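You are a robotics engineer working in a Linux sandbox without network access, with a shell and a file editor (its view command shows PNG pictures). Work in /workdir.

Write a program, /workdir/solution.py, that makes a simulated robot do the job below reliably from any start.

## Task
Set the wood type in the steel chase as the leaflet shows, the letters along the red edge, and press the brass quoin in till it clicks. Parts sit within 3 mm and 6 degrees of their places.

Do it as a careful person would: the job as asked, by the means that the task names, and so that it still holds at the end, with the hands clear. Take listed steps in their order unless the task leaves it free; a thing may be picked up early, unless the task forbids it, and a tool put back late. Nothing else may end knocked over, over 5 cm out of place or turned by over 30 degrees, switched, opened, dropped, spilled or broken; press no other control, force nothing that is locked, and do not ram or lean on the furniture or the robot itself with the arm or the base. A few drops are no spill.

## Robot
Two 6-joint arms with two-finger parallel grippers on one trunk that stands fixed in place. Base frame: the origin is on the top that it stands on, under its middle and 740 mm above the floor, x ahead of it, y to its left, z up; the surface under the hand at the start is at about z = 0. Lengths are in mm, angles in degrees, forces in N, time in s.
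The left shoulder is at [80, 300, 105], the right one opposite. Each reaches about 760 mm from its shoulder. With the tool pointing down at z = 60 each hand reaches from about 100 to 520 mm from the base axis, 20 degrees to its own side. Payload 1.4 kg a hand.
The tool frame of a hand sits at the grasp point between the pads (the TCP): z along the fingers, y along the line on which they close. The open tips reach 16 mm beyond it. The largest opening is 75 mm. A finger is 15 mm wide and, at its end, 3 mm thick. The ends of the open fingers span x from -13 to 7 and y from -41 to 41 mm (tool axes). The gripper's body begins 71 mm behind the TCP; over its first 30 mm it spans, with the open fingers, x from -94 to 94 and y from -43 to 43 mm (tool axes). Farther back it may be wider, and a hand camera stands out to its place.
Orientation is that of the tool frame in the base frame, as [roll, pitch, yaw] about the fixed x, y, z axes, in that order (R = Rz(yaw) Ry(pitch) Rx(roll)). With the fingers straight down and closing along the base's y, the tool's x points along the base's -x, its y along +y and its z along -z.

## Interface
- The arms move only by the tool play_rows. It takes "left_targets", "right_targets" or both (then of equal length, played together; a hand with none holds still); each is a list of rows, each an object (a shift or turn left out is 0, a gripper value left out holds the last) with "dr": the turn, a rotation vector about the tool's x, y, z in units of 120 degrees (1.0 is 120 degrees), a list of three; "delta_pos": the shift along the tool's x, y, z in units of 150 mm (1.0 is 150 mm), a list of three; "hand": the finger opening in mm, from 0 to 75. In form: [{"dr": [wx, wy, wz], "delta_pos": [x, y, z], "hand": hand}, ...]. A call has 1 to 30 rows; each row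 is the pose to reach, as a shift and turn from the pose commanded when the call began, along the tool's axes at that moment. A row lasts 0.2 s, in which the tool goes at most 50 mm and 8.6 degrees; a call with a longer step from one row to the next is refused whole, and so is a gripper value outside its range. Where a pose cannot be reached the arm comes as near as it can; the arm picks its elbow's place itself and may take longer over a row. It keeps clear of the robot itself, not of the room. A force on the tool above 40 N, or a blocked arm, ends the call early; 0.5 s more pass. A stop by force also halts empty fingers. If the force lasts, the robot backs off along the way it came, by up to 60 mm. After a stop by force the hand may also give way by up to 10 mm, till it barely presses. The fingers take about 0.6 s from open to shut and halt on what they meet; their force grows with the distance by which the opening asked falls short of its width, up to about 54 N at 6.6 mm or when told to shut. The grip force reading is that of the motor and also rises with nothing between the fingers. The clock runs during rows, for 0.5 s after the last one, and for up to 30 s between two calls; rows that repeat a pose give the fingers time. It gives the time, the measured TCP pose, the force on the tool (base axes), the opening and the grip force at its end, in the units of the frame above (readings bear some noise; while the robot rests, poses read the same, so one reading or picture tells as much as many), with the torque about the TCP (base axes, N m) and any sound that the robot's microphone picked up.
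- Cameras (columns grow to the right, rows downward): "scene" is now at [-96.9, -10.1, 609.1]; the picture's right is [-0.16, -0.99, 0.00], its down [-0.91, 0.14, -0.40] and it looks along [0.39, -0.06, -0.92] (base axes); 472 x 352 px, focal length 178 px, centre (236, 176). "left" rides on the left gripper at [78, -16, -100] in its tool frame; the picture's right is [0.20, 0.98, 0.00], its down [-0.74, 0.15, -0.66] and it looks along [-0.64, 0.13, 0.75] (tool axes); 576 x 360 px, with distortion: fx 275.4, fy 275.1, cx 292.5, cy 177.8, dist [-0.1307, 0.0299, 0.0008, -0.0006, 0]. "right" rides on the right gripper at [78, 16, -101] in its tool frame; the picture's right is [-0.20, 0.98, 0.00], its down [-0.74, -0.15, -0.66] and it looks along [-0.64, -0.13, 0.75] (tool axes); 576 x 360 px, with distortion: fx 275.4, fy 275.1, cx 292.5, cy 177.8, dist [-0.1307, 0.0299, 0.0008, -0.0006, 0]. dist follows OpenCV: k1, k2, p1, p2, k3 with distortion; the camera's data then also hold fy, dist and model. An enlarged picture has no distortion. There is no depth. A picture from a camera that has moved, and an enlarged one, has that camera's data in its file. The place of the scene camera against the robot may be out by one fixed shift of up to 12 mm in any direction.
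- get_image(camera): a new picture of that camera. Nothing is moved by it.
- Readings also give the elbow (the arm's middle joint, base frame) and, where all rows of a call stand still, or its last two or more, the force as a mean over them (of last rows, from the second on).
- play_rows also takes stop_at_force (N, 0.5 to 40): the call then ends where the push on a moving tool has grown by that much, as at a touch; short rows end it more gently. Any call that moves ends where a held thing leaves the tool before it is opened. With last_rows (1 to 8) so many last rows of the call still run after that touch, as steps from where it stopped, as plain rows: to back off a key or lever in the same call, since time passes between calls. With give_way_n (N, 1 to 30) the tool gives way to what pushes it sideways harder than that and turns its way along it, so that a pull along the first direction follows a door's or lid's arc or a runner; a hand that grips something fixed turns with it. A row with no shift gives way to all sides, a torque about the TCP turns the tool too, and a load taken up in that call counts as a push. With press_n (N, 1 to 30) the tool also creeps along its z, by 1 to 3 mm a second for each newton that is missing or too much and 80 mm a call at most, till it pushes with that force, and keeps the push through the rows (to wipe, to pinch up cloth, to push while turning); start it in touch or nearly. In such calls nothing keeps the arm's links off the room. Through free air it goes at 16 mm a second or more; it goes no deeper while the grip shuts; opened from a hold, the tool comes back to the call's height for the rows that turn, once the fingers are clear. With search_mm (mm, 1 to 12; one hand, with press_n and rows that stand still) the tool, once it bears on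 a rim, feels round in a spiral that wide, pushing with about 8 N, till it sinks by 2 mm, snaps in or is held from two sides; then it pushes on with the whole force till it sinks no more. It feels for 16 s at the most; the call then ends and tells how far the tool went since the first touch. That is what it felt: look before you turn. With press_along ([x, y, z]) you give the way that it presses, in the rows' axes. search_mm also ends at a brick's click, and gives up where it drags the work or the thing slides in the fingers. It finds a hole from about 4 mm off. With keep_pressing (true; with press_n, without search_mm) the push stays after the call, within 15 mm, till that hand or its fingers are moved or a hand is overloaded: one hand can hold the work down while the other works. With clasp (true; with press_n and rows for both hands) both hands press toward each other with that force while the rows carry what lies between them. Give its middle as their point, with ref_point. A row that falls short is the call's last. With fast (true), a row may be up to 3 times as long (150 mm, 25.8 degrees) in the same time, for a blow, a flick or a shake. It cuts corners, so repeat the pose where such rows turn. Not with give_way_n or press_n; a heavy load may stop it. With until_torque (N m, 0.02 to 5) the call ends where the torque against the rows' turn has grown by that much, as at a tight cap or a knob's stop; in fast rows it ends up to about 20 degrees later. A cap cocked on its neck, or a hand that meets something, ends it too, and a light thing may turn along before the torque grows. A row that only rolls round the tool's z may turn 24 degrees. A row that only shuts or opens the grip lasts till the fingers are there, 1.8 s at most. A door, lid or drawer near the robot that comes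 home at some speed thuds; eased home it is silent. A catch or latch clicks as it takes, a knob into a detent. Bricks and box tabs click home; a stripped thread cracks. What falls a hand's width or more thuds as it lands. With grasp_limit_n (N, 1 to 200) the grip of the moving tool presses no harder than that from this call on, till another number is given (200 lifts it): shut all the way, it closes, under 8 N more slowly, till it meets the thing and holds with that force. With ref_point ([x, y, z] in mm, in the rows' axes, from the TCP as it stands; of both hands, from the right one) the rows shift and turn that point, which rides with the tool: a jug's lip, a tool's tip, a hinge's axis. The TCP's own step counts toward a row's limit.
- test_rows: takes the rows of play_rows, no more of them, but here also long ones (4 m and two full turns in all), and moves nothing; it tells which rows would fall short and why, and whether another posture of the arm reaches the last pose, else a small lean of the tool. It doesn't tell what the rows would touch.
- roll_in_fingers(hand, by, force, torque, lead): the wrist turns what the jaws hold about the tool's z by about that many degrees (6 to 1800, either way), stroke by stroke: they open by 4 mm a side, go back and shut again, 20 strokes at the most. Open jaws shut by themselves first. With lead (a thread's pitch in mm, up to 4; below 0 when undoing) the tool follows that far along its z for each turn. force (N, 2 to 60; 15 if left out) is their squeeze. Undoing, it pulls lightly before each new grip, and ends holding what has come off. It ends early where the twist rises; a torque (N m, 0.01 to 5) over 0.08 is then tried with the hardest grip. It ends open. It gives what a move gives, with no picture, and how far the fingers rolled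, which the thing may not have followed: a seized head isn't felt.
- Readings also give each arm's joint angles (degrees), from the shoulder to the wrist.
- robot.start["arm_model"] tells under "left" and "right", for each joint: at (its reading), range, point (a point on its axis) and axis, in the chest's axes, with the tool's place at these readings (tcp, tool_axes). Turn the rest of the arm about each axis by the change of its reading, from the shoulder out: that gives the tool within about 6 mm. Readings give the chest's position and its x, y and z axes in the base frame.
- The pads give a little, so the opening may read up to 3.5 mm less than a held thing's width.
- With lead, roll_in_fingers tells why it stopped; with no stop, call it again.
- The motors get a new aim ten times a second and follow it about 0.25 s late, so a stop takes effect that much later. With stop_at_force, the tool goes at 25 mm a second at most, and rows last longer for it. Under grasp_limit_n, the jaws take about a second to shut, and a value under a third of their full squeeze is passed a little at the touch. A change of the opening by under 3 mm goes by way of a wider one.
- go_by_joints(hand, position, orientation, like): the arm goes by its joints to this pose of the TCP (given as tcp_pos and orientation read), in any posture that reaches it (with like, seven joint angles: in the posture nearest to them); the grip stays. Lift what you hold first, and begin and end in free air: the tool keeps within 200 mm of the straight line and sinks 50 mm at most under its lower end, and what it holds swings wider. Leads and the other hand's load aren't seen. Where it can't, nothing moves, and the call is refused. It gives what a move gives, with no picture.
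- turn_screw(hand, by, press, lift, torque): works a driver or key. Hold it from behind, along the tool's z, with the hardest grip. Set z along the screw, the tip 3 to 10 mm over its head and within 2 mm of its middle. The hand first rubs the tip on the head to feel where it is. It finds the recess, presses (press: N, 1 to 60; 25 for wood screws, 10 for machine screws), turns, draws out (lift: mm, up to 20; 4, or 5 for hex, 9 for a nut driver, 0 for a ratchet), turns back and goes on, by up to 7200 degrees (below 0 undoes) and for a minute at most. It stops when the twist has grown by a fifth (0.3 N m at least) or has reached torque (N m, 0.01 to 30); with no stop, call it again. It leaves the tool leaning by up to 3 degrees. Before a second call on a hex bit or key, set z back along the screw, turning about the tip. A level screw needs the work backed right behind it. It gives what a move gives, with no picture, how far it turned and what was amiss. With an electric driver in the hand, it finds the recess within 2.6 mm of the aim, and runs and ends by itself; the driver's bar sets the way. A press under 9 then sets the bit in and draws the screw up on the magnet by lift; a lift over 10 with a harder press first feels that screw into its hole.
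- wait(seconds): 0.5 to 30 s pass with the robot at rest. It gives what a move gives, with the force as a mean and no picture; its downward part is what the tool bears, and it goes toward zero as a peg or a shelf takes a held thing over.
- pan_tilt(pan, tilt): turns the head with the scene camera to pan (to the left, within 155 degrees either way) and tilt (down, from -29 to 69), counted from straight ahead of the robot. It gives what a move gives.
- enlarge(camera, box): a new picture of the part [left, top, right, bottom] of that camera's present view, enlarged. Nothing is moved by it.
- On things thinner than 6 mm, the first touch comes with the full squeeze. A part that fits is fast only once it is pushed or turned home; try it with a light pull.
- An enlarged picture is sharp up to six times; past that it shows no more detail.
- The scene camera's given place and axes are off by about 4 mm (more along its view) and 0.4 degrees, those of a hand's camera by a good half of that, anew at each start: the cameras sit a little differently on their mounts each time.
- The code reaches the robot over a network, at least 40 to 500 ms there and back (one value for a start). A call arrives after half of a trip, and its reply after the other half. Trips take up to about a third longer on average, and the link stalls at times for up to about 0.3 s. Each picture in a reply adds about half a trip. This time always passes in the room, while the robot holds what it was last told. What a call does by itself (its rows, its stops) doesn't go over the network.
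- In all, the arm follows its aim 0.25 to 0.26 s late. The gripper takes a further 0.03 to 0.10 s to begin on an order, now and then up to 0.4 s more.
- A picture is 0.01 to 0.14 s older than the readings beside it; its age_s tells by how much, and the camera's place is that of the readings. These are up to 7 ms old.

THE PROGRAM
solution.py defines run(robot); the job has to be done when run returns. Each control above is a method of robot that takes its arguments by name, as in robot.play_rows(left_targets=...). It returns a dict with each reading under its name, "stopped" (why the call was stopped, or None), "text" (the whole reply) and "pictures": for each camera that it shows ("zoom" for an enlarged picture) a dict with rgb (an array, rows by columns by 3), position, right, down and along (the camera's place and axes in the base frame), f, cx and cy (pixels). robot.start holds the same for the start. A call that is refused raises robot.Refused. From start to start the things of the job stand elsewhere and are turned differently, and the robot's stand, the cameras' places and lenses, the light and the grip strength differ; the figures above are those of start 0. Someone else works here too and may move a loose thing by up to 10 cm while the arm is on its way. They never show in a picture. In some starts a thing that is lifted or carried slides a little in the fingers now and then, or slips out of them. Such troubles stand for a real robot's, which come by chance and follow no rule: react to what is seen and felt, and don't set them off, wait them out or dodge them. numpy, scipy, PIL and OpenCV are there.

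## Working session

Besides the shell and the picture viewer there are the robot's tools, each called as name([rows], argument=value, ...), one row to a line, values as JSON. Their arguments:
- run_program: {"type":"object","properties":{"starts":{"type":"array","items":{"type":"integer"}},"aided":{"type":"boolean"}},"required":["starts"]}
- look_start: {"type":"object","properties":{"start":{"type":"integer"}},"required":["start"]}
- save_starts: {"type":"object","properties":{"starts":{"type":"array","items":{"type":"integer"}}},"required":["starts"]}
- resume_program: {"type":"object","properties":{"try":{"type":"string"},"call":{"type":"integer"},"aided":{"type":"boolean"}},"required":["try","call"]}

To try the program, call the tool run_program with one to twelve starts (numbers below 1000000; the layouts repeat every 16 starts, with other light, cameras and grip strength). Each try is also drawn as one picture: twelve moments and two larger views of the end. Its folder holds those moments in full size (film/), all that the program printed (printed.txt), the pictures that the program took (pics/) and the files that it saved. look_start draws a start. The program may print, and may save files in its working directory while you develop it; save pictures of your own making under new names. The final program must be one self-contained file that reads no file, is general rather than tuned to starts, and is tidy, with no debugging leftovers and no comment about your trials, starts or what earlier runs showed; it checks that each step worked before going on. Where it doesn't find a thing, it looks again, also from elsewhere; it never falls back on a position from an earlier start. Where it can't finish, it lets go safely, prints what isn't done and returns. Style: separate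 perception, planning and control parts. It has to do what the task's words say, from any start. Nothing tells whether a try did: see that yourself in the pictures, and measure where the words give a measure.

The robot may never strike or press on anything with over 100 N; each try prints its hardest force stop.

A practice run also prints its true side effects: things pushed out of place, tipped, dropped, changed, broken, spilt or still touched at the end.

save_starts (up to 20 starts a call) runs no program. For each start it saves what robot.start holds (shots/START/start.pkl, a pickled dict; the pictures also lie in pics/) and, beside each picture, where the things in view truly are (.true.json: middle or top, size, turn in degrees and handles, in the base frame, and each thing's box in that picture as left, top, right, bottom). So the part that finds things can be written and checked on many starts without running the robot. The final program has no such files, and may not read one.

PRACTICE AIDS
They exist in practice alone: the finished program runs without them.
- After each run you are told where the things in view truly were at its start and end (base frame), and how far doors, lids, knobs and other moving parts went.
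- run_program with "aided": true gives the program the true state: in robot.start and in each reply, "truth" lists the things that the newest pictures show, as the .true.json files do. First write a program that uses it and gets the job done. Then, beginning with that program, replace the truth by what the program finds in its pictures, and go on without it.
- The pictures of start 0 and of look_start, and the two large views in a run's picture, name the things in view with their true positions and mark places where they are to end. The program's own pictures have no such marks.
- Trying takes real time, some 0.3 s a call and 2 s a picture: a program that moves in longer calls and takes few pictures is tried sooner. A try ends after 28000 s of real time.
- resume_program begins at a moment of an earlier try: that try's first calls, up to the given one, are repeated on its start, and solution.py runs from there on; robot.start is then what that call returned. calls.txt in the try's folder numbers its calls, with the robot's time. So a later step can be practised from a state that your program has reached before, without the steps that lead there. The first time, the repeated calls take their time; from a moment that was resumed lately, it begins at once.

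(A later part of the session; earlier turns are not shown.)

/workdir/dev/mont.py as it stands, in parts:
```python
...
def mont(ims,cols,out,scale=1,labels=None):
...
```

```bash
cd /workdir; cat src/head.py src/p0_geometry.py src/p1_things.py src/p2_view.py
```

```text
import itertools
import math
from dataclasses import dataclass, field
from functools import cached_property

import cv2
import numpy as np
from numpy.linalg import norm
from scipy.spatial import cKDTree
from scipy.spatial.transform import Rotation
# ======================================================================================
# Geometry: poses are 4 x 4 matrices, lengths mm, angles degrees
# ======================================================================================

EX, EY, EZ = np.eye(3)


def pose_of(position=(0, 0, 0), rotation=None):
    pose = np.eye(4)
    pose[:3, 3] = position
    if rotation is not None:
        pose[:3, :3] = rotation
    return pose


def turn(vector):
    """Rotation matrix of a rotation vector in degrees."""
    return cv2.Rodrigues(np.radians(np.asarray(vector, float)))[0]


def turn_vector(rotation):
    return Rotation.from_matrix(rotation).as_rotvec(degrees=True)


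def inverse(pose):
    return pose_of(-pose[:3, :3].T @ pose[:3, 3], pose[:3, :3].T)


def apply(pose, points):
    return np.asarray(points, float) @ pose[:3, :3].T + pose[:3, 3]


def shifted(pose, shift):
    return pose_of(pose[:3, 3] + shift, pose[:3, :3])


def nudged(pose, step):
    """The pose shifted by step[:3] and turned about its own origin by step[3:], in outer axes."""
    return pose_of(pose[:3, 3] + step[:3], turn(step[3:]) @ pose[:3, :3])


def step_between(start, end):
    """The step that nudges start into end."""
    return np.r_[end[:3, 3] - start[:3, 3], turn_vector(end[:3, :3] @ start[:3, :3].T)]


def gap_between(start, end):
    """Distance and angle between two poses."""
    step = step_between(start, end)
    return norm(step[:3]), norm(step[3:])


def unit(vectors):
    return vectors / np.maximum(norm(vectors, axis=-1, keepdims=True), 1e-9)


def angle_about(axis, start, end):
    """The turn about axis that brings start closest to end."""
    (a, b, c), (d, e, f), (g, h, i) = axis, start, end
    sine = a * (e * i - f * h) + b * (f * g - d * i) + c * (d * h - e * g)
    return math.degrees(math.atan2(sine, start @ end - (axis @ start) * (axis @ end)))


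def turn_onto(start, end):
    """The least rotation that takes the direction start to the direction end."""
    axis = unit(np.cross(start, end))
    return turn(axis * angle_about(axis, start, end))


def box_corners(low, high):
    return np.array(list(itertools.product(*zip(low, high))), float)


def spread(sizes):
    """Information matrix of independent errors of these sizes."""
    return np.diag(1 / np.square(np.asarray(sizes, float)))
GRID = 10.0
# ======================================================================================
# Perception: pictures, and where they were taken
# ======================================================================================

class View:
    """A picture with its lens and the pose of its camera."""

    def __init__(self, picture):
        self.rgb = picture["rgb"]
        self.size = np.array(self.rgb.shape[1::-1])
        self.focal = np.array([picture["f"], picture.get("fy", picture["f"])])
        self.centre = np.array([picture["cx"], picture["cy"]]) - 0.5
        self.distortion = np.array(picture.get("dist", np.zeros(5)), float)
        axes = np.array([picture["right"], picture["down"], picture["along"]], float).T
        self.pose = pose_of(picture["position"], Rotation.from_matrix(axes).as_matrix())

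    @property
    def eye(self):
        return self.pose[:3, 3]

    def _bend(self, flat):
        k1, k2, p1, p2, k3 = self.distortion
        x, y = flat[..., 0], flat[..., 1]
        r2 = np.minimum(x * x + y * y, 3)
        gain = r2 * (k1 + r2 * (k2 + r2 * k3))
        return np.stack([x * gain + 2 * p1 * x * y + p2 * (r2 + 2 * x * x),
                         y * gain + 2 * p2 * x * y + p1 * (r2 + 2 * y * y)], -1)

    def project(self, points):
        local = (np.asarray(points, float) - self.eye) @ self.pose[:3, :3]
        flat = local[..., :2] / np.maximum(local[..., 2:], 1)
        if self.distortion.any():
            flat = flat + self._bend(flat)
        return flat * self.focal + self.centre

    def rays(self, pixels):
        """Directions of pixels in the camera's own axes."""
        bent = flat = (np.asarray(pixels, float) - self.centre) / self.focal
        for _ in range(10 if self.distortion.any() else 0):
            flat = bent - self._bend(flat)
        return np.concatenate([flat, np.ones_like(flat[..., :1])], -1)

    def on_level(self, pixels, height):
        """Where the rays of pixels meet the level plane at that height."""
        rays = self.rays(pixels) @ self.pose[:3, :3].T
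        return self.eye + rays * (height - self.eye[2]) / np.minimum(rays[..., 2:], -1e-3)

    def inside(self, pixels, margin=2):
        return ((pixels >= margin) & (pixels <= self.size - 1 - margin)).all(-1)

    def scale(self, point):
        """Pixels per mm at that point."""
        return self.focal[0] / max((point - self.eye) @ self.pose[:3, 2], 1)

    @cached_property
    def tones(self):
        """Slightly smoothed colours on a scale that makes shade and light weigh alike."""
        return np.log(cv2.GaussianBlur(self.rgb.astype(np.float32), (0, 0), 0.7) + 25)


def sample(image, pixels):
    """The image's values at these (rows x columns x 2) pixel positions."""
    pixels = np.asarray(pixels, np.float32)
    return cv2.remap(image, pixels[..., 0], pixels[..., 1], cv2.INTER_LINEAR,
                     borderMode=cv2.BORDER_REPLICATE)


def is_blue(rgb):
    red, green, blue = np.moveaxis(np.asarray(rgb, np.float32), -1, 0)
    return (blue > 1.15 * red) & (green > 1.06 * red) & (blue > 45)


def grid_lines(view):
    """Rays to points on the mat's light lines, and the planes through the eye that hold them."""
    image = cv2.GaussianBlur(view.rgb.astype(np.float32), (0, 0), 1.0)
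    on_mat = cv2.erode(is_blue(image).astype(np.uint8), np.ones((7, 7)), borderValue=0) > 0
    grey = np.log(image.mean(2) + 5)
    gx, gy, gxx, gyy, gxy = (cv2.Sobel(grey, cv2.CV_32F, dx, dy, scale=2 ** (dx + dy) / 16)
                             for dx, dy in ((1, 0), (0, 1), (2, 0), (0, 2), (1, 1)))
    root = np.hypot((gxx - gyy) / 2, gxy)
    across, along = (gxx + gyy) / 2 - root, (gxx + gyy) / 2 + root
    angle = np.arctan2(cv2.GaussianBlur(-gxy, (0, 0), 1.5), cv2.GaussianBlur((gyy - gxx) / 2, (0, 0), 1.5)) / 2
    offset = -(gx * np.cos(angle) + gy * np.sin(angle)) / np.minimum(across, -1e-6)
    found = on_mat & (across < -0.006) & (np.abs(offset) < 0.6) & (np.abs(along) < -0.5 * across)
    normals = np.stack([np.cos(angle[found]), np.sin(angle[found])], 1)
    pixels = np.argwhere(found)[:, ::-1] + offset[found][:, None] * normals
    if len(pixels) < 50:
        return np.zeros((0, 3)), np.zeros((0, 3))
    tangents, tree = normals[:, ::-1] * [-1, 1], cKDTree(pixels)
    for span in (4, 9):
        (miss_a, a), (miss_b, b) = tree.query(pixels + span * tangents), tree.query(pixels - span * tangents)
        met = np.maximum(miss_a, miss_b) < 1.3
        tangents = np.where(met[:, None], unit(pixels[a] - pixels[b]), tangents)
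    rays = view.rays(pixels[met])
    return rays, unit(np.cross(rays, view.rays((pixels + tangents)[met])))


def square_to_grid(rotation, planes):
    """Turns the camera till the lines run along the axes; tells for each line the axis it crosses."""
    for tolerance in (0.15, 0.1, 0.07, 0.05, 0.03, 0.02, 0.02, 0.02):
        normals = planes @ rotation.T
        crosses = (np.abs(normals[:, 1]) > np.abs(normals[:, 0])).astype(int)
        directions = np.eye(3)[1 - crosses]
        misfit = (normals * directions).sum(1)
        slope = np.cross(normals, directions)
        weighted = slope.T / (1 + (misfit / tolerance) ** 2) ** 2
        rotation = turn(np.degrees(-np.linalg.solve(weighted @ slope + 0.05 * np.eye(3), weighted @ misfit))) @ rotation
    return rotation, crosses, np.abs(misfit) < 0.08


def grid_guesses(rotation, eye, rays, crosses):
    """Camera poses near this one at which the lines fall into step with the grid, best first."""
    few = slice(None, None, len(rays) // 500 + 1)
    rays, crosses = rays[few], crosses[few]
    heights = eye[2] + np.arange(-18, 18.1, 0.4)
    guesses = []
    for lean in itertools.product((-0.5, 0, 0.5), repeat=2):
        leaned = turn(np.r_[lean, 0] * min(1, 200 / eye[2])) @ rotation
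        flat = rays @ leaned.T
        flat = flat[:, :2] / -flat[:, 2:]
        weight = np.exp(-((flat - np.median(flat, 0)) ** 2).sum(1) / 0.6)
        beat = np.stack([np.exp(2j * np.pi / GRID * np.outer(heights, flat[crosses == k, k]).astype(np.float32))
                         @ weight[crosses == k] for k in (0, 1)], 1)
        best = np.abs(beat).sum(1).argmax()
        position = np.r_[-np.angle(beat[best]) * GRID / (2 * np.pi), heights[best]]
        guesses.append((np.abs(beat[best]).sum(), pose_of(position, leaned)))
    return [pose for _, pose in sorted(guesses, key=lambda guess: -guess[0])]


def lock_to_grid(camera, rays, crosses, focal):
    """Refines a camera pose on the grid; gives it with its information and the share of lines met."""
    axes = np.eye(3)[crosses]
    for tolerance in (3, 2, 1.5, 1, 0.7, 0.5, 0.4, 0.4):
        world = rays @ camera[:3, :3].T
        reach = (world * axes).sum(1) / -world[:, 2]
        gradient = camera[2, 3] * (axes + reach[:, None] * EZ) / -world[:, 2:]
        mm_per_pixel = norm(gradient, axis=1) / focal
        misfit = ((camera[crosses, 3] + camera[2, 3] * reach + GRID / 2) % GRID - GRID / 2) / mm_per_pixel
        slope = np.c_[axes[:, :2], reach, np.radians(np.cross(world, gradient))] / mm_per_pixel[:, None]
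        weighted = slope.T / (1 + (misfit / tolerance) ** 2) ** 2
        information = weighted @ slope + 1e-3 * np.eye(6)
        camera = nudged(camera, -np.linalg.solve(information, weighted @ misfit))
    share = min(np.mean(np.abs(misfit[crosses == k]) < 0.8) for k in (0, 1))
    return camera, information, share


def locate_on_grid(views, grid):
    """The true pose of the camera that took these views, to the nearest grid cell of its given
    pose; None where too little of the mat shows. grid is the frame of a crossing of lines."""
    rays, planes = (np.vstack(each) for each in zip(*map(grid_lines, views)))
    given = inverse(grid) @ views[0].pose
    below = (rays @ given[:3, :3].T)[:, 2] < -0.4 * norm(rays, axis=1)
    few = slice(None, None, int(below.sum()) // 12000 + 1)
    rays, planes = rays[below][few], planes[below][few]
    if len(rays) < 400:
        return None
    rotation, crosses, straight = square_to_grid(given[:3, :3], planes)
    rays, crosses = rays[straight], crosses[straight]
    if min(np.sum(crosses == 0), np.sum(crosses == 1)) < 120:
        return None
    for guess in grid_guesses(rotation, given[:3, 3], rays, crosses)[:4]:
        camera, information, share = lock_to_grid(guess, rays, crosses, views[0].focal[0])
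        if share > 0.8 and np.linalg.inv(information)[2, 2] < 0.5 ** 2:
            middle = np.median(rays, 0)
            spots = [pose[:3, 3] - pose[:3, :3] @ middle * pose[2, 3] / (pose[2, :3] @ middle)
                     for pose in (given, camera)]
            return grid @ shifted(camera, np.round((spots[0] - spots[1]) / GRID) * GRID)
    return None
```

```bash
cd /workdir; cat src/p5_kinematics.py src/p7_arm.py; cat solution.py; cat dev/xl.py dev/build.py dev/mont.py
```

```text
# ======================================================================================
# Planning: the arm's kinematics
# ======================================================================================

JOINTS = [0, 1, 3, 4, 5, 6]     # of the seven that are reported, the third never moves


class Kinematics:
    """A base turn, three parallel joints, and a wrist whose two axes cross."""

    def __init__(self, model, chest):
        self.home_angles = np.array(model["at"])[JOINTS]
        self.limits = np.array(model["range"])[JOINTS]
        self.points = apply(chest, np.array(model["point"])[JOINTS])
        self.axes = unit(np.array(model["axis"])[JOINTS] @ chest[:3, :3].T)
        tool_axes = Rotation.from_matrix(np.array(model["tool_axes"]).T).as_matrix()
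        self.home = chest @ pose_of(model["tcp"], tool_axes)
        self.wrist = self.points[5] + self.axes[5] * ((self.points[4] - self.points[5]) @ self.axes[5])

    def chain(self, angles):
        """The tool's pose, and each joint's point and axis."""
        moved, points, axes = np.eye(4), [], []
        for point, axis, angle in zip(self.points, self.axes, angles - self.home_angles):
            points.append(apply(moved, point))
            axes.append(moved[:3, :3] @ axis)
            rotation = turn(axis * angle)
            moved = moved @ pose_of(point - rotation @ point, rotation)
        return moved @ self.home, np.array(points), np.array(axes)

    def forward(self, angles):
        return self.chain(angles)[0]

    def solve(self, tool):
        """The elbow-up joint angles for a tool pose, limits aside; None beyond the arm's length."""
        (base, shoulder, elbow, bend, _, _), (up, side, _, _, sway, roll) = self.points, self.axes
        motion = tool @ inverse(self.home)
        wrist = apply(motion, self.wrist)
        heading = angle_about(up, self.wrist - base, wrist - base)
        back = turn(-up * heading)
        wrist, rest = base + back @ (wrist - base), back @ motion[:3, :3]
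        level = np.cross(sway, side)
        sideways = np.clip(side @ rest @ roll, -1, 1)
        swayed = side * sideways + level * np.sign(level @ roll) * math.sqrt(1 - sideways ** 2)
        swing, pitch = angle_about(sway, roll, swayed), angle_about(side, swayed, rest @ roll)
        spin = angle_about(roll, side, turn(-sway * swing) @ turn(-side * pitch) @ rest @ side)
        reach = wrist - turn(side * pitch) @ (self.wrist - bend) - shoulder
        upper, lower = elbow - shoulder, bend - elbow
        cosine = (reach @ reach - upper @ upper - lower @ lower) / (2 * norm(upper) * norm(lower))
        if abs(cosine) > 1:
            return None
        fold = math.degrees(math.acos(cosine)) - angle_about(side, upper, lower)
        lift = angle_about(side, upper + turn(side * fold) @ lower, reach)
        angles = self.home_angles + [heading, lift, fold, pitch - lift - fold, swing, spin]
        return (angles + 180) % 360 - 180

    def room(self, angles):
        """Degrees left to the nearest joint limit, or to an arm too straight or folded to be steady."""
        if angles is None:
            return -180
        return min((angles - self.limits[:, 0]).min(), (self.limits[:, 1] - angles).min(),
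                   angles[2] - 22, 170 - angles[2])

    def sweep(self, start, end):
        """Joint angles, a row apart, of a swing in which the tool's height changes evenly."""
        heights = self.forward(start)[2, 3], self.forward(end)[2, 3]
        probes = [self.forward(start + (end - start) * k / 8) for k in range(9)]
        rates = np.max([gap_between(a, b) for a, b in zip(probes, probes[1:])], 0) * 8
        count = math.ceil(max(rates[0] / 36, rates[1] / 6.3, 1))
        path = []
        for share in np.interp(np.arange(1, count + 3), [0, 2, count, count + 2], [0, 1 / count, 1 - 1 / count, 1]) \
                if count > 2 else np.arange(1, count + 1) / count:
            angles = start + (end - start) * share
            tool = self.forward(angles)
            tool[2, 3] = heights[0] + (heights[1] - heights[0]) * share
            level = self.solve(tool)
            path.append(angles if level is None else level)
        return path
# ======================================================================================
# Control: one arm
# ======================================================================================

DEAD_BAND = np.array([0.28, 0.6, 0.6, 0.35, 0.33, 0.48])   # degrees that each joint trails by, at first


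class Trouble(Exception):
    """A step didn't go as planned."""


class ArmModel:
    """Learns from located pictures where the tool truly is at given joint readings."""

    PRIOR = [1] * 3 + [2.5] * 3 + [0.1, 0.2, 0.6, 0.6] + [9] * 3 + [0.7] * 2 + [0.5] * 3 + [0.3] * 3 + [0.12] * 6
    SAG = [0, 0, 1.2, 1.2]
    NOISE = np.array([0.6, 0.6, 0.4, 0.12, 0.12, 0.15])

    def __init__(self, kinematics):
        self.kinematics = kinematics
        self.weights = np.r_[np.zeros(6), self.SAG, np.zeros(17)]
        self.doubt = np.diag(np.square(self.PRIOR))
        self.last_fix = None

    def _causes(self, angles, senses):
        """What offsets, sag, the base's seat, the camera's seat and play do to the tool."""
        tool, points, axes = self.kinematics.chain(angles)
        tcp = tool[:3, 3]
        joints = np.vstack([np.radians(np.cross(axes, tcp - points)).T, axes.T])
        wrist = points[5] + axes[5] * ((points[4] - points[5]) @ axes[5])
        masses = ((1.2, points[1:3].mean(0), 1), (1.0, points[2:4].mean(0), 2), (0.4, points[3], 2),
                  (0.7, wrist, 3), (0.7, wrist + 75 * tool[:3, 2], 5))
        torques = [sum(-9.81e-3 * mass * np.cross(at - points[j], EZ) @ axes[j]
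                       for mass, at, link in masses if link >= j) for j in range(1, 5)]
        base_tilt = np.vstack([np.radians(np.cross([EX, EY], tcp - points[0])).T, np.eye(3, 2)])
        return np.hstack([joints, joints[:, 1:5] * torques, np.eye(6, 3), base_tilt,
                          np.kron(np.eye(2), tool[:3, :3]), joints * senses])

    def error(self, angles, senses):
        """The step from the pose that is read to the true one."""
        step = self._causes(angles, senses) @ self.weights
        if self.last_fix:
            there, left_over = self.last_fix
            step = step + left_over * math.exp(-(norm(angles - there) / 30) ** 2)
        return step

    def error_doubt(self, angles, senses):
        causes = self._causes(angles, senses)
        return causes @ self.doubt @ causes.T + np.diag(self.NOISE ** 2)

    def learn(self, angles, senses, step, anchored):
        """Takes in a measured error; its x and y count only where the grid cell is beyond doubt."""
        used = slice(0 if anchored else 2, 6)
        causes = self._causes(angles, senses)
        gain = self.doubt @ causes[used].T @ np.linalg.inv(self.error_doubt(angles, senses)[used, used])
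        self.weights = self.weights + gain @ (step - causes @ self.weights)[used]
        self.doubt = self.doubt - gain @ causes[used] @ self.doubt
        self.last_fix = angles, step - causes @ self.weights


class Arm:
    """Moves one hand to true poses, leading each joint by what its friction holds back."""

    def __init__(self, robot, side):
        start = robot.start
        self.robot, self.side = robot, side
        chest = pose_of(start["chest position"], np.array(start["chest axes"]).T)
        self.kinematics = Kinematics(start["arm_model"][side], chest)
        self.model = ArmModel(self.kinematics)
        self.lead = {1: DEAD_BAND.copy(), -1: DEAD_BAND.copy()}
        self.senses = np.zeros(6)
        self._take(start)
        self.given_mount = inverse(self.reading) @ View(start["pictures"][side]).pose
        self.mount = self.given_mount
        self.command = None

    def _take(self, reply):
        rotation = Rotation.from_euler("xyz", reply[self.side + "_orientation"], degrees=True)
        self.reading = pose_of(reply[self.side + "_tcp_pos"], rotation.as_matrix())
        self.opening = reply[self.side + "_opening"]
        self.force = np.array(reply[self.side + "_ft_force"])
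        self.reply = reply

    def _angles_of(self, reading):
        angles = self.kinematics.solve(reading)
        if angles is None:
            raise Trouble(f"a pose is out of the {self.side} arm's reach")
        return angles

    @property
    def angles(self):
        return self._angles_of(self.reading)

    @property
    def pose(self):
        """Where the tool truly is, as well as is known."""
        return nudged(self.reading, self.model.error(self.angles, self.senses))

    def angles_for(self, target):
        """The joint readings at which the tool truly is at the target."""
        angles = self._angles_of(target)
        for _ in range(2):
            error = self.model.error(angles, self.senses)
            angles = self._angles_of(nudged(target, -error))
        return angles

    def sync(self):
        """Makes the robot's commanded pose known again, by sending it to where it is."""
        orientation = Rotation.from_matrix(self.reading[:3, :3]).as_euler("xyz", degrees=True)
        command = self.reading
        try:
            self._take(self.robot.go_by_joints(hand=self.side, position=command[:3, 3].tolist(),
                                               orientation=orientation.tolist()))
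        except self.robot.Refused:
            pass
        self.command = command

    def _rows(self, commands, opening=None):
        rows = []
        for command in commands:
            local = inverse(self.command) @ command
            rows.append({"delta_pos": (local[:3, 3] / 150).tolist(),
                         "dr": (turn_vector(local[:3, :3]) / 120).tolist()})
            if opening is not None:
                rows[-1]["hand"] = float(opening)
        return {self.side + "_targets": rows}

    def play(self, commands, opening=None, **options):
        """Plays commanded poses as they are; gives the reason where the robot stopped early."""
        for first in range(0, len(commands), 30):
            batch = commands[first:first + 30]
            try:
                self._take(self.robot.play_rows(**self._rows(batch, opening), **options))
            except self.robot.Refused as refusal:
                raise Trouble(f"a move was refused: {refusal}") from refusal
            self.command = batch[-1]
            if self.reply["stopped"]:
                self.sync()
                return self.reply["stopped"]
        return None

    def run_joints(self, path, free=True, opening=None):
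        """Goes through joint angles, then eases off so that nothing creeps on."""
        start = previous = self.angles
        sense, commands = np.zeros(6), []
        for angles in path:
            sense = np.clip(sense + (angles - previous) / 0.04, -1, 1)
            self.senses = np.clip(self.senses + (angles - previous) / 0.1, -1, 1)
            lead = sense * np.where(sense > 0, self.lead[1], self.lead[-1])
            commands.append(self.kinematics.forward(angles + lead))
            previous = angles
        stopped = self.play(commands + commands[-1:] * HOLD + [self.kinematics.forward(path[-1])], opening)
        if stopped:
            raise Trouble(f"the {self.side} arm was stopped: {stopped}")
        if free:
            short = np.clip((path[-1] - self.angles) * sense, -0.2, 0.2)
            for way, lead in self.lead.items():
                lead += 0.4 * short * (sense == way) * (np.abs(path[-1] - start) < 12)
                np.clip(lead, 0.4 * DEAD_BAND, 2.2 * DEAD_BAND, out=lead)

    def glide(self, target, pace=12, free=True, opening=None):
        """Goes straight to a true pose, at pace mm a row."""
        start = self.reading
        step = step_between(start, self.kinematics.forward(self.angles_for(target)))
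        count = math.ceil(max(norm(step[:3]) / pace, norm(step[3:]) / min(pace / 2, 6), 1))
        self.run_joints([self._angles_of(nudged(start, step * k / count)) for k in range(1, count + 1)],
                        free, opening)

    def settle(self, target, tolerance=0.4, pace=12):
        """Goes to a true pose and trims what is left."""
        self.glide(target, pace)
        for _ in range(5):
            distance, angle = gap_between(self.pose, target)
            if distance < tolerance and angle < max(0.4, tolerance):
                break
            self.glide(target, pace)

    def travel(self, target, opening=None):
        """Swings to a true pose by the joints, with the height changing evenly."""
        self.run_joints(self.kinematics.sweep(self.angles, self.angles_for(target)), opening=opening)

    def grip(self, opening, **options):
        self.play([self.command], opening, **options)

    def view(self, box=None):
        """A picture by this hand's camera, posed where the camera is thought to be."""
        if box is None:
            view = View(self.robot.get_image(camera=self.side)["pictures"][self.side])
        else:
            view = View(self.robot.enlarge(camera=self.side, box=[int(b) for b in box])["pictures"]["zoom"])
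        self.reading = view.pose @ inverse(self.given_mount)
        view.pose = self.pose @ self.mount
        return view

    def fix(self, camera, anchored):
        """Takes in where the camera truly was for its last picture."""
        self.model.learn(self.angles, self.senses, step_between(self.reading, camera @ inverse(self.mount)), anchored)


HOLD = 2
import sys,os,time,pickle
sys.path.insert(0,'/workdir/dev')
from xl import down
import S
from S import *
def run(robot):
    st=robot.start; rng=np.random.default_rng(0); log=[]
    T=st['truth']; T=T['things'] if isinstance(T,dict) else T
    A={h:Arm(robot,h) for h in ('left','right')}
    for a in A.values(): a.sync()
    y0=[t for t in T if 'board' in t['name']][0]['centre'][1]; G=pose_of([315,y0,6])
    a=A['right']; P=pose_of([295,-140,80],down(-90)); a.travel(P)
    for hold in (0,1,2,4):
        S.HOLD=hold; E=[]
        for i in range(10):
            Q=shifted(P,rng.normal(0,[2,2,5])); e=[]
            for k in range(3): a.glide(Q); e.append(gap_between(a.pose,Q))
            E.append(e)
        p=a.pose; a._take(robot.wait(seconds=2))
        print('hold',hold,'rms',np.sqrt(np.mean(np.square(E[3:]),0)).round(2).tolist(),'max',np.max(E[3:],0)[:,0].round(2),'drift',np.round(gap_between(p,a.pose),2),a.lead[1].round(2),a.lead[-1].round(2))
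    S.HOLD=1; last='right'
    for t in sorted(T,key=lambda t:t['centre'][1]):
        if 'board' in t['name'] or 'leaflet' in t['name']: continue
        c=np.array(t['centre'])+[0,0,8]; h='left' if c[1]>0 else 'right'; a=A[h]
        if last!=h: A[last].travel(pose_of([330,-330,130],down(180)))
        last=h; big=t['size'][0]>100; opts=[]
        for pitch in (-25,0):
            o=[]
            for yaw in range(0,360,20):
                R=down(yaw)@turn([0,-pitch,0]); cam=pose_of((0,0,0),R)@a.mount
                d=cam[:3,:3]@unit(np.array([0,-.36,1])); P=pose_of(c-d*(210 if big else 160)-cam[:3,3],R)
                P[2,3]=max(P[2,3],62); q=a.kinematics.solve(P)
                if a.kinematics.room(q)>9 and q[2]<130 and abs(q[5])<100 and P[0,3]-P[0,0]*100<470 and P[0,3]+P[0,0]*100<480: o.append((q[5],yaw,P))
            o=[x[2] for x in sorted(o)]
            opts+= [o[len(o)//2]] if pitch and o else [o[0],o[-1]] if o else []
        for P in opts:
            a.travel(P); v=a.view(); C=locate_on_grid([v],G)
            if C is not None: a.fix(C,False); v.pose=C
            u=v.project(c); w=170 if big else 88
            b=np.array([u[0]-w,u[1]-w*.625,u[0]+w,u[1]+w*.625]); b[[1,3]]-=min(b[1],0); z=a.view(b)
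            log.append((t,v,z,C is not None))
        pickle.dump(log,open('log.pkl','wb'))
    a=A['right']; a.travel(pose_of([250,-300,100],down(-90)))
    for r,yaw in ((91,-90),(91,90),(91,180),(110,180),(140,180),(70,-90)):
        q=[pose_of([60+r,-300,z],down(yaw)) for z in (80,30)]; mid=a.kinematics.forward((a.angles+a.kinematics.solve(q[0]))/2)
        o=robot.test_rows(**a._rows([mid]+q)); print(r,yaw,a.kinematics.solve(q[1]).round(),{k:v for k,v in o.items() if k not in('truth','text')},o['text'][:300])
import numpy as np, pickle, time
from scipy.spatial.transform import Rotation as Ro
def rpy(o): return Ro.from_euler('xyz',o,degrees=True).as_matrix()
def down(yaw):
    "tool pointing down, tool x at that heading"
    c,s=np.cos(np.radians(yaw)),np.sin(np.radians(yaw))
    return np.array([[c,s,0],[s,-c,0],[0,0,-1.]])
class X:
    def __init__(s,robot):
        s.r=robot; s.last=robot.start; s.log=[('start',None,robot.start)]; s.cmd={}
    def rec(s,tag,r,**k):
        if 'left_tcp_pos' in r: s.last=r
        s.log.append((tag,dict(cmd={h:(p.copy(),R.copy()) for h,(p,R) in s.cmd.items()},last={a:b for a,b in s.last.items() if a not in('pictures','text','arm_model')},**k),r)); return r
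    def pose(s,h): return np.array(s.last[h+'_tcp_pos']),rpy(s.last[h+'_orientation'])
    def goj(s,h,p,R):
        r=s.r.go_by_joints(hand=h,position=[float(x) for x in p],orientation=[float(x) for x in Ro.from_matrix(R).as_euler('xyz',degrees=True)])
        s.cmd[h]=(np.array(p,float),R); return s.rec('goj',r,hand=h)
    def move(s,h,p,R=None,step=30,turn=7,hand=None,hold=0,**k):
        p0,R0=s.cmd[h]; p=np.array(p,float); R=R0 if R is None else R
        d=R0.T@(p-p0); w=Ro.from_matrix(R0.T@R).as_rotvec(degrees=True)
        n=int(max(1,np.ceil(np.linalg.norm(d)/step),np.ceil(np.linalg.norm(w)/turn)))
        if n+hold>30:
            s.move(h,(p+p0)/2,R0@Ro.from_rotvec(w/2,degrees=True).as_matrix(),step,turn,hand)
            return s.move(h,p,R,step,turn,hand,hold,**k)
        rows=[]
        for i in list(range(1,n+1))+[n]*hold:
            row={'dr':list(map(float,w*i/n/120)),'delta_pos':list(map(float,d*i/n/150))}
            if hand is not None: row['hand']=hand
            rows.append(row)
        r=s.r.play_rows(**{h+'_targets':rows},**k); s.cmd[h]=(p,R)
        return s.rec('move',r,hand=h)
    def show(s,h,tag=''):
        p,R=s.pose(h); pc,Rc=s.cmd[h]
        print(tag,h,'t',s.last['time_s'],'cmd',np.round(pc,1),'err',np.round(p-pc,1),np.round(Ro.from_matrix(R@Rc.T).as_rotvec(degrees=True),1),'F',s.last[h+'_ft_force'],'open',s.last[h+'_opening'],s.last[h+'_gripper_force'],s.last['stopped'])
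    def img(s,c,**k): return s.rec('img',s.r.get_image(camera=c),cam=c,**k)
    def zoom(s,c,box,**k): return s.rec('zoom',s.r.enlarge(camera=c,box=[int(b) for b in box]),cam=c,box=box,**k)
    def save(s,name='log.pkl'): pickle.dump(s.log,open(name,'wb'))
import glob,sys
def source():
    return '\n\n\n'.join(open(f).read().strip('\n') for f in ['/workdir/src/head.py']+sorted(glob.glob('/workdir/src/p*.py')))+'\n'
if __name__=='__main__':
    s=source(); open('/workdir/dev/S.py','w').write(s)
    if len(sys.argv)>1: open('/workdir/solution.py','w').write(s)
import sys,cv2,numpy as np
def mont(ims,cols,out,scale=1,labels=None):
    h=max(i.shape[0] for i in ims); w=max(i.shape[1] for i in ims)
    rows=(len(ims)+cols-1)//cols
    M=np.zeros((rows*h,cols*w,3),np.uint8)
    for k,i in enumerate(ims):
        if i.ndim==2: i=cv2.cvtColor(i,cv2.COLOR_GRAY2BGR)
        i=i.copy()
        if labels: cv2.putText(i,str(labels[k]),(3,14),0,.45,(0,0,255),1)
        M[k//cols*h:k//cols*h+i.shape[0],k%cols*w:k%cols*w+i.shape[1]]=i
    if scale!=1: M=cv2.resize(M,None,fx=scale,fy=scale,interpolation=cv2.INTER_AREA if scale<1 else cv2.INTER_CUBIC)
    cv2.imwrite(out,M)
if __name__=='__main__':
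    f=sys.argv[4:]
    mont([cv2.imread(x) for x in f],int(sys.argv[2]),sys.argv[1],float(sys.argv[3]),[x.split('/')[-1][:-4] for x in f])
```

View /workdir/start0/pics/000_scene.png

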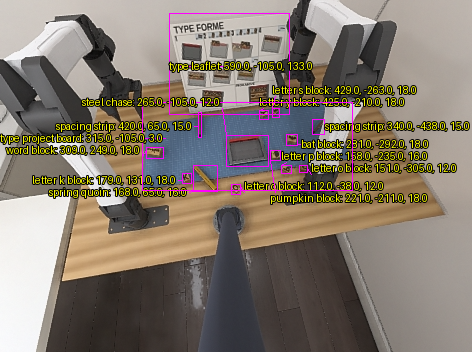

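```bash
cd /workdir; ls runs runs/003_start0/pics pics; python3 -c "
import json
d=json.load(open('shots/0/pics/000_scene.true.json'))
T=d['things'] if isinstance(d,dict) else d
for t in T: print(t)
"
```

```text
pics:
a.png
leaf.png
m_scene.png
z2.png
z3.png

runs:
002_start1
003_start0
004_start2
005_start2
006_start3
006_start4
006_start6
007_start15
008_start3

runs/003_start0/pics:
000_left.json
000_left.png
000_right.json
000_right.png
000_scene.json
000_scene.png
001_zoom.json
001_zoom.png
002_zoom.json
002_zoom.png
003_zoom.json
003_zoom.png
004_zoom.json
004_zoom.png
005_zoom.json
005_zoom.png
006_zoom.json
006_zoom.png
007_zoom.json
007_zoom.png
008_zoom.json
008_zoom.png
009_zoom.json
009_zoom.png
010_zoom.json
010_zoom.png
{'name': 'letter y block', 'centre': [425.0, -210.0, 18.0], 'size': [23.0, 28.0, 23.0], 'yaw': 26.0, 'tilt': 0, 'foot_top_z': [6.0, 29.0], 'box': [259, 110, 268, 119]}
{'name': 'letter k block', 'centre': [179.0, 131.0, 18.0], 'size': [22.0, 28.0, 23.0], 'yaw': 104.0, 'tilt': 0, 'foot_top_z': [6.0, 29.0], 'box': [182, 173, 191, 183]}
{'name': 'letter o block', 'centre': [151.0, -305.0, 12.0], 'size': [20.0, 28.0, 23.0], 'yaw': 167.0, 'tilt': 0, 'foot_top_z': [0.0, 23.0], 'box': [299, 165, 307, 172]}
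{'name': 'letter o block', 'centre': [112.0, -38.0, 12.0], 'size': [20.0, 28.0, 23.0], 'yaw': -54.0, 'tilt': 0, 'foot_top_z': [0.0, 23.0], 'box': [231, 184, 240, 194]}
{'name': 'letter p block', 'centre': [158.0, -235.0, 16.0], 'size': [18.0, 28.0, 23.0], 'yaw': 141.0, 'tilt': 19, 'foot_top_z': [0.0, 32.0], 'box': [281, 165, 291, 173]}
{'name': 'letter s block', 'centre': [429.0, -263.0, 18.0], 'size': [17.0, 28.0, 23.0], 'yaw': -133.0, 'tilt': 0, 'foot_top_z': [6.0, 29.0], 'box': [272, 108, 279, 117]}
{'name': 'bat block', 'centre': [281.0, -292.0, 18.0], 'size': [36.0, 30.0, 23.0], 'yaw': -113.0, 'tilt': 0, 'foot_top_z': [6.0, 29.0], 'box': [286, 134, 297, 145]}
{'name': 'word block', 'centre': [309.0, 249.0, 18.0], 'size': [53.0, 30.0, 23.0], 'yaw': 72.0, 'tilt': 0, 'foot_top_z': [6.0, 29.0], 'box': [146, 147, 163, 158]}
{'name': 'pumpkin block', 'centre': [221.0, -211.0, 18.0], 'size': [31.0, 30.0, 23.0], 'yaw': -4.0, 'tilt': 0, 'foot_top_z': [6.0, 29.0], 'box': [270, 150, 280, 160]}
{'name': 'spacing strip', 'centre': [420.0, 65.0, 15.0], 'size': [120.0, 8.0, 18.0], 'yaw': 176.0, 'tilt': 0, 'foot_top_z': [6.0, 24.0], 'box': [198, 112, 201, 137]}
{'name': 'spacing strip', 'centre': [340.0, -438.0, 15.0], 'size': [120.0, 8.0, 18.0], 'yaw': 130.0, 'tilt': 0, 'foot_top_z': [6.0, 24.0], 'box': [312, 119, 324, 134]}
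{'name': 'spring quoin', 'centre': [168.0, 65.0, 16.0], 'size': [120.0, 14.0, 20.0], 'yaw': 33.0, 'tilt': 0, 'foot_top_z': [6.0, 26.0], 'box': [193, 165, 217, 191]}
{'name': 'type project board', 'centre': [315.0, -105.0, 3.0], 'size': [800.0, 300.0, 6.0], 'yaw': -90.0, 'tilt': 0, 'foot_top_z': [0.0, 6.0], 'box': [142, 102, 352, 190]}
{'name': 'steel chase', 'centre': [265.0, -105.0, 12.0], 'size': [147.0, 115.0, 12.0], 'yaw': -90.0, 'tilt': 0, 'foot_top_z': [6.0, 18.0], 'box': [226, 135, 268, 166]}
{'name': 'type leaflet', 'centre': [590.0, -105.0, 133.0], 'size': [420.0, 193.0, 265.0], 'yaw': -90.0, 'tilt': 0, 'foot_top_z': [0.0, 265.0], 'box': [169, 13, 289, 114]}
```

View /workdir/pics/leaf.png

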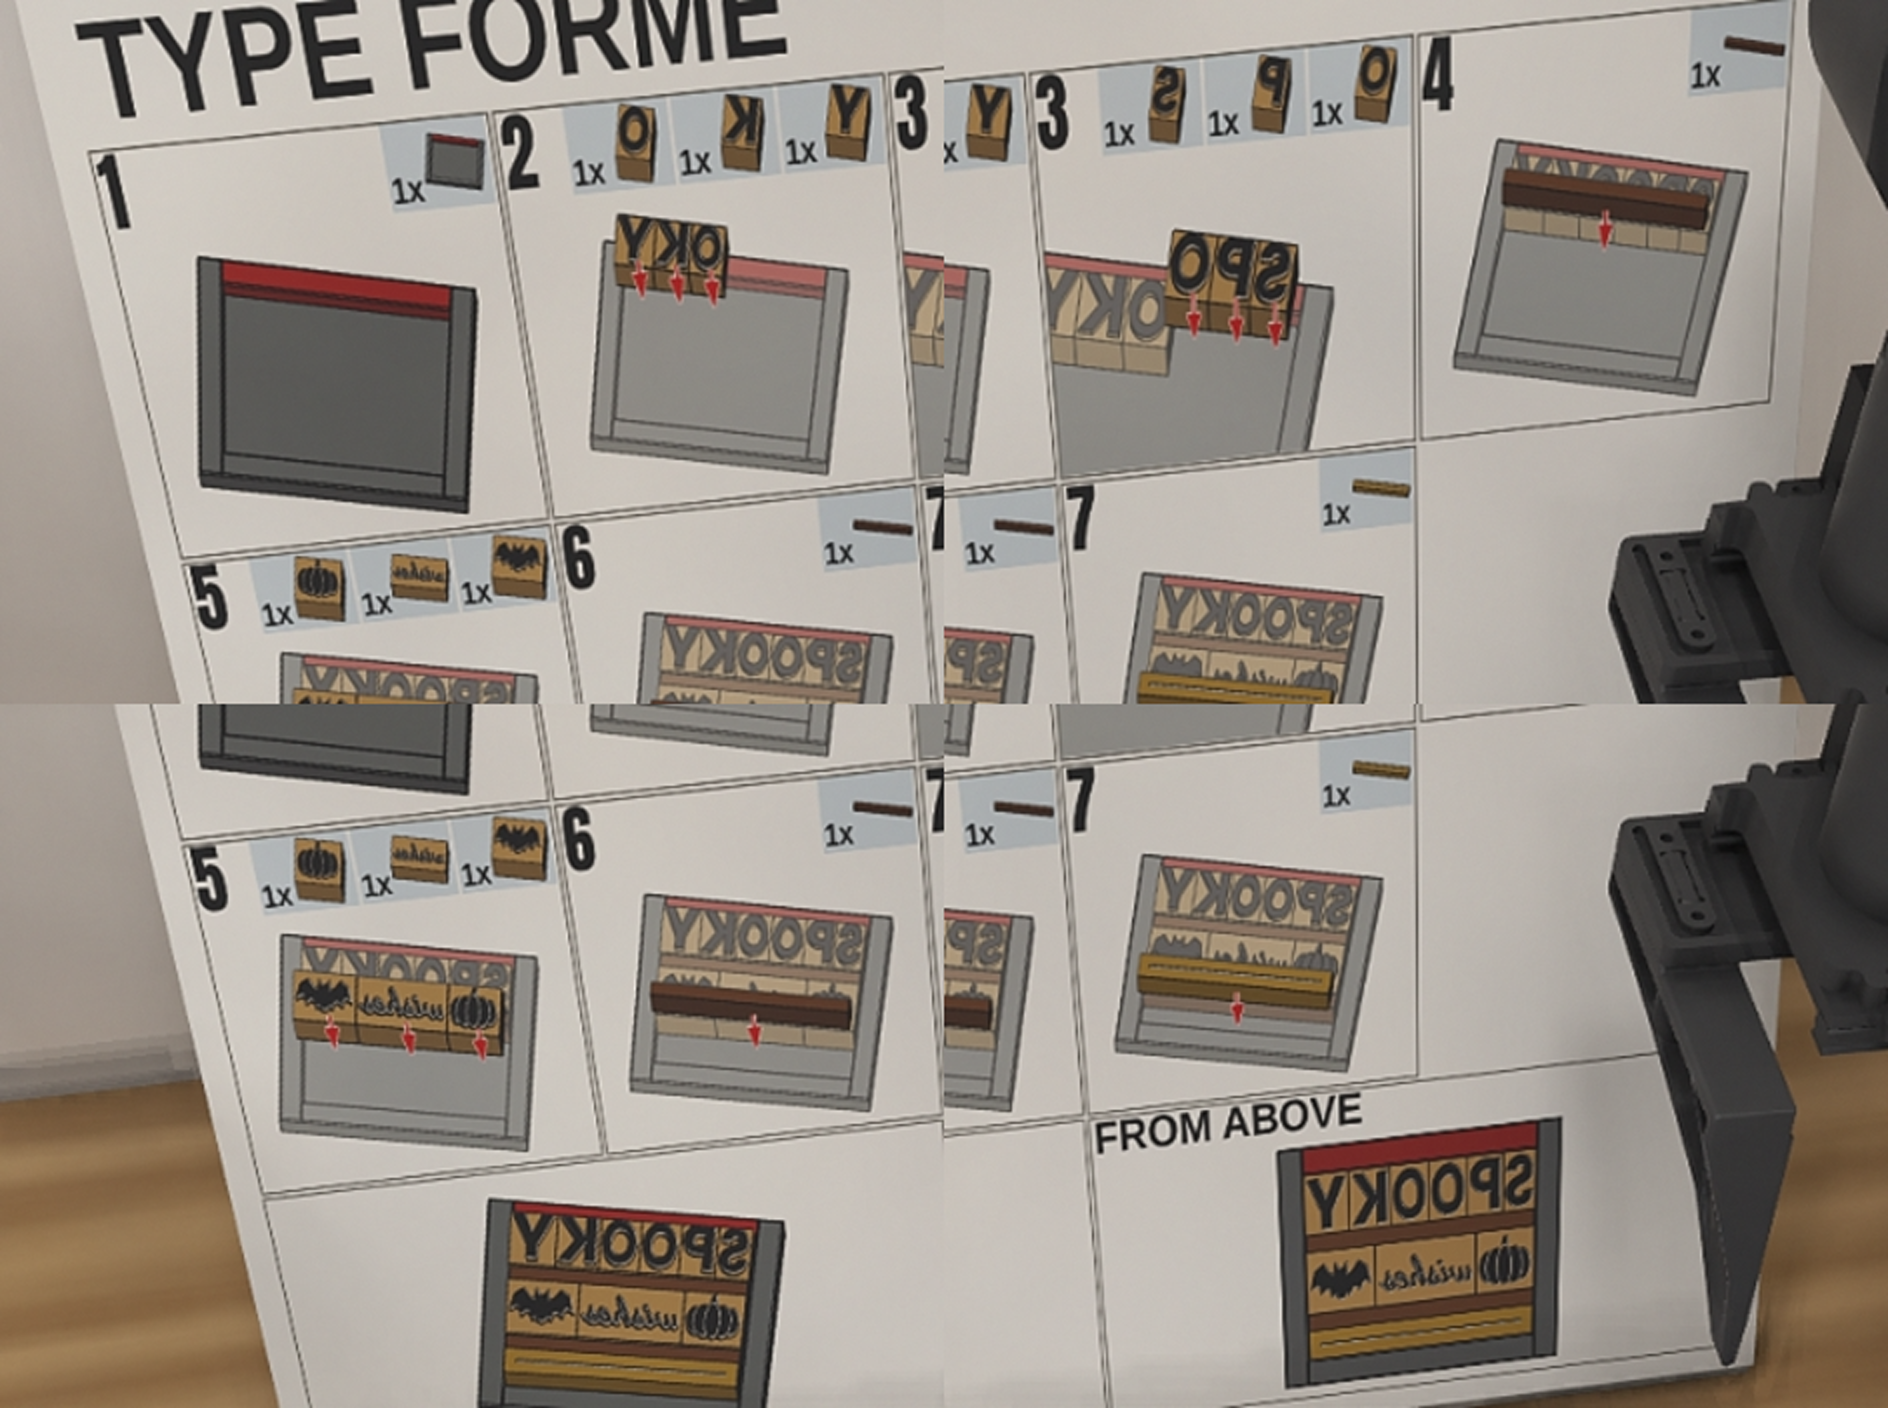

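```bash
cd /workdir; cat > dev/t8.py <<'E'
import sys,pickle; sys.path.insert(0,'/workdir/dev')
from S import *; from mont import mont
L=pickle.load(open('/workdir/runs/008_start3/log.pkl','rb'))
for i,(t,v,z,f) in enumerate(L): print(i,t['name'],t['centre'],t['yaw'],t['tilt'],f,z.rgb.shape,z.focal.round())
mont([z.rgb[...,::-1] for t,v,z,f in L],6,'/workdir/pics/a.png',0.5,list(range(len(L))))
E
python3 dev/t8.py
```

```text
0 letter o block [382.0, -312.0, 18.0] -150.0 0 True (358, 576, 3) [833. 833.]
1 letter o block [382.0, -312.0, 18.0] -150.0 0 True (358, 576, 3) [832. 832.]
2 letter o block [382.0, -312.0, 18.0] -150.0 0 True (358, 576, 3) [830. 830.]
3 bat block [442.0, -229.0, 18.0] -83.0 0 True (358, 576, 3) [825. 825.]
4 bat block [442.0, -229.0, 18.0] -83.0 0 True (358, 576, 3) [827. 827.]
5 bat block [442.0, -229.0, 18.0] -83.0 0 True (358, 576, 3) [827. 827.]
6 letter s block [386.0, -193.0, 18.0] -127.0 0 True (358, 576, 3) [822. 822.]
7 letter s block [386.0, -193.0, 18.0] -127.0 0 True (358, 576, 3) [822. 822.]
8 letter s block [386.0, -193.0, 18.0] -127.0 0 True (358, 576, 3) [829. 829.]
9 spacing strip [142.0, -193.0, 12.0] -67.0 7 True (358, 576, 3) [419. 419.]
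10 spacing strip [142.0, -193.0, 12.0] -67.0 7 True (358, 576, 3) [419. 419.]
11 letter y block [292.0, -177.0, 18.0] -9.0 0 True (358, 576, 3) [822. 822.]
12 letter y block [292.0, -177.0, 18.0] -9.0 0 True (358, 576, 3) [832. 832.]
13 letter y block [292.0, -177.0, 18.0] -9.0 0 True (358, 576, 3) [826. 826.]
14 steel chase [265.0, -5.0, 12.0] -90.0 0 True (358, 576, 3) [419. 419.]
15 steel chase [265.0, -5.0, 12.0] -90.0 0 True (358, 576, 3) [419. 419.]
16 steel chase [265.0, -5.0, 12.0] -90.0 0 True (358, 576, 3) [419. 419.]
17 pumpkin block [147.0, -1.0, 15.0] -41.0 9 True (358, 576, 3) [820. 820.]
18 pumpkin block [147.0, -1.0, 15.0] -41.0 9 True (358, 576, 3) [838. 838.]
19 pumpkin block [147.0, -1.0, 15.0] -41.0 9 True (358, 576, 3) [821. 821.]
20 letter o block [367.0, 46.0, 18.0] 156.0 0 True (358, 576, 3) [824. 824.]
21 letter o block [367.0, 46.0, 18.0] 156.0 0 True (358, 576, 3) [830. 830.]
22 letter o block [367.0, 46.0, 18.0] 156.0 0 True (358, 576, 3) [822. 822.]
23 word block [252.0, 172.0, 18.0] 63.0 0 True (358, 576, 3) [822. 822.]
24 word block [252.0, 172.0, 18.0] 63.0 0 True (358, 576, 3) [830. 830.]
25 word block [252.0, 172.0, 18.0] 63.0 0 True (358, 576, 3) [834. 834.]
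26 spacing strip [403.0, 197.0, 15.0] 2.0 0 True (358, 576, 3) [419. 419.]
27 spacing strip [403.0, 197.0, 15.0] 2.0 0 True (358, 576, 3) [419. 419.]
28 spacing strip [403.0, 197.0, 15.0] 2.0 0 True (358, 576, 3) [419. 419.]
29 letter k block [211.0, 257.0, 18.0] 167.0 0 True (358, 576, 3) [836. 836.]
30 letter k block [211.0, 257.0, 18.0] 167.0 0 True (358, 576, 3) [830. 830.]
31 letter k block [211.0, 257.0, 18.0] 167.0 0 True (358, 576, 3) [840. 840.]
32 spring quoin [234.0, 330.0, 16.0] 16.0 0 True (358, 576, 3) [419. 419.]
33 spring quoin [234.0, 330.0, 16.0] 16.0 0 True (358, 576, 3) [419. 419.]
34 spring quoin [234.0, 330.0, 16.0] 16.0 0 True (358, 576, 3) [419. 419.]
35 letter p block [296.0, 404.0, 15.0] 152.0 16 True (358, 576, 3) [830. 830.]
36 letter p block [296.0, 404.0, 15.0] 152.0 16 True (358, 576, 3) [828. 828.]
37 letter p block [296.0, 404.0, 15.0] 152.0 16 True (358, 576, 3) [831. 831.]
```

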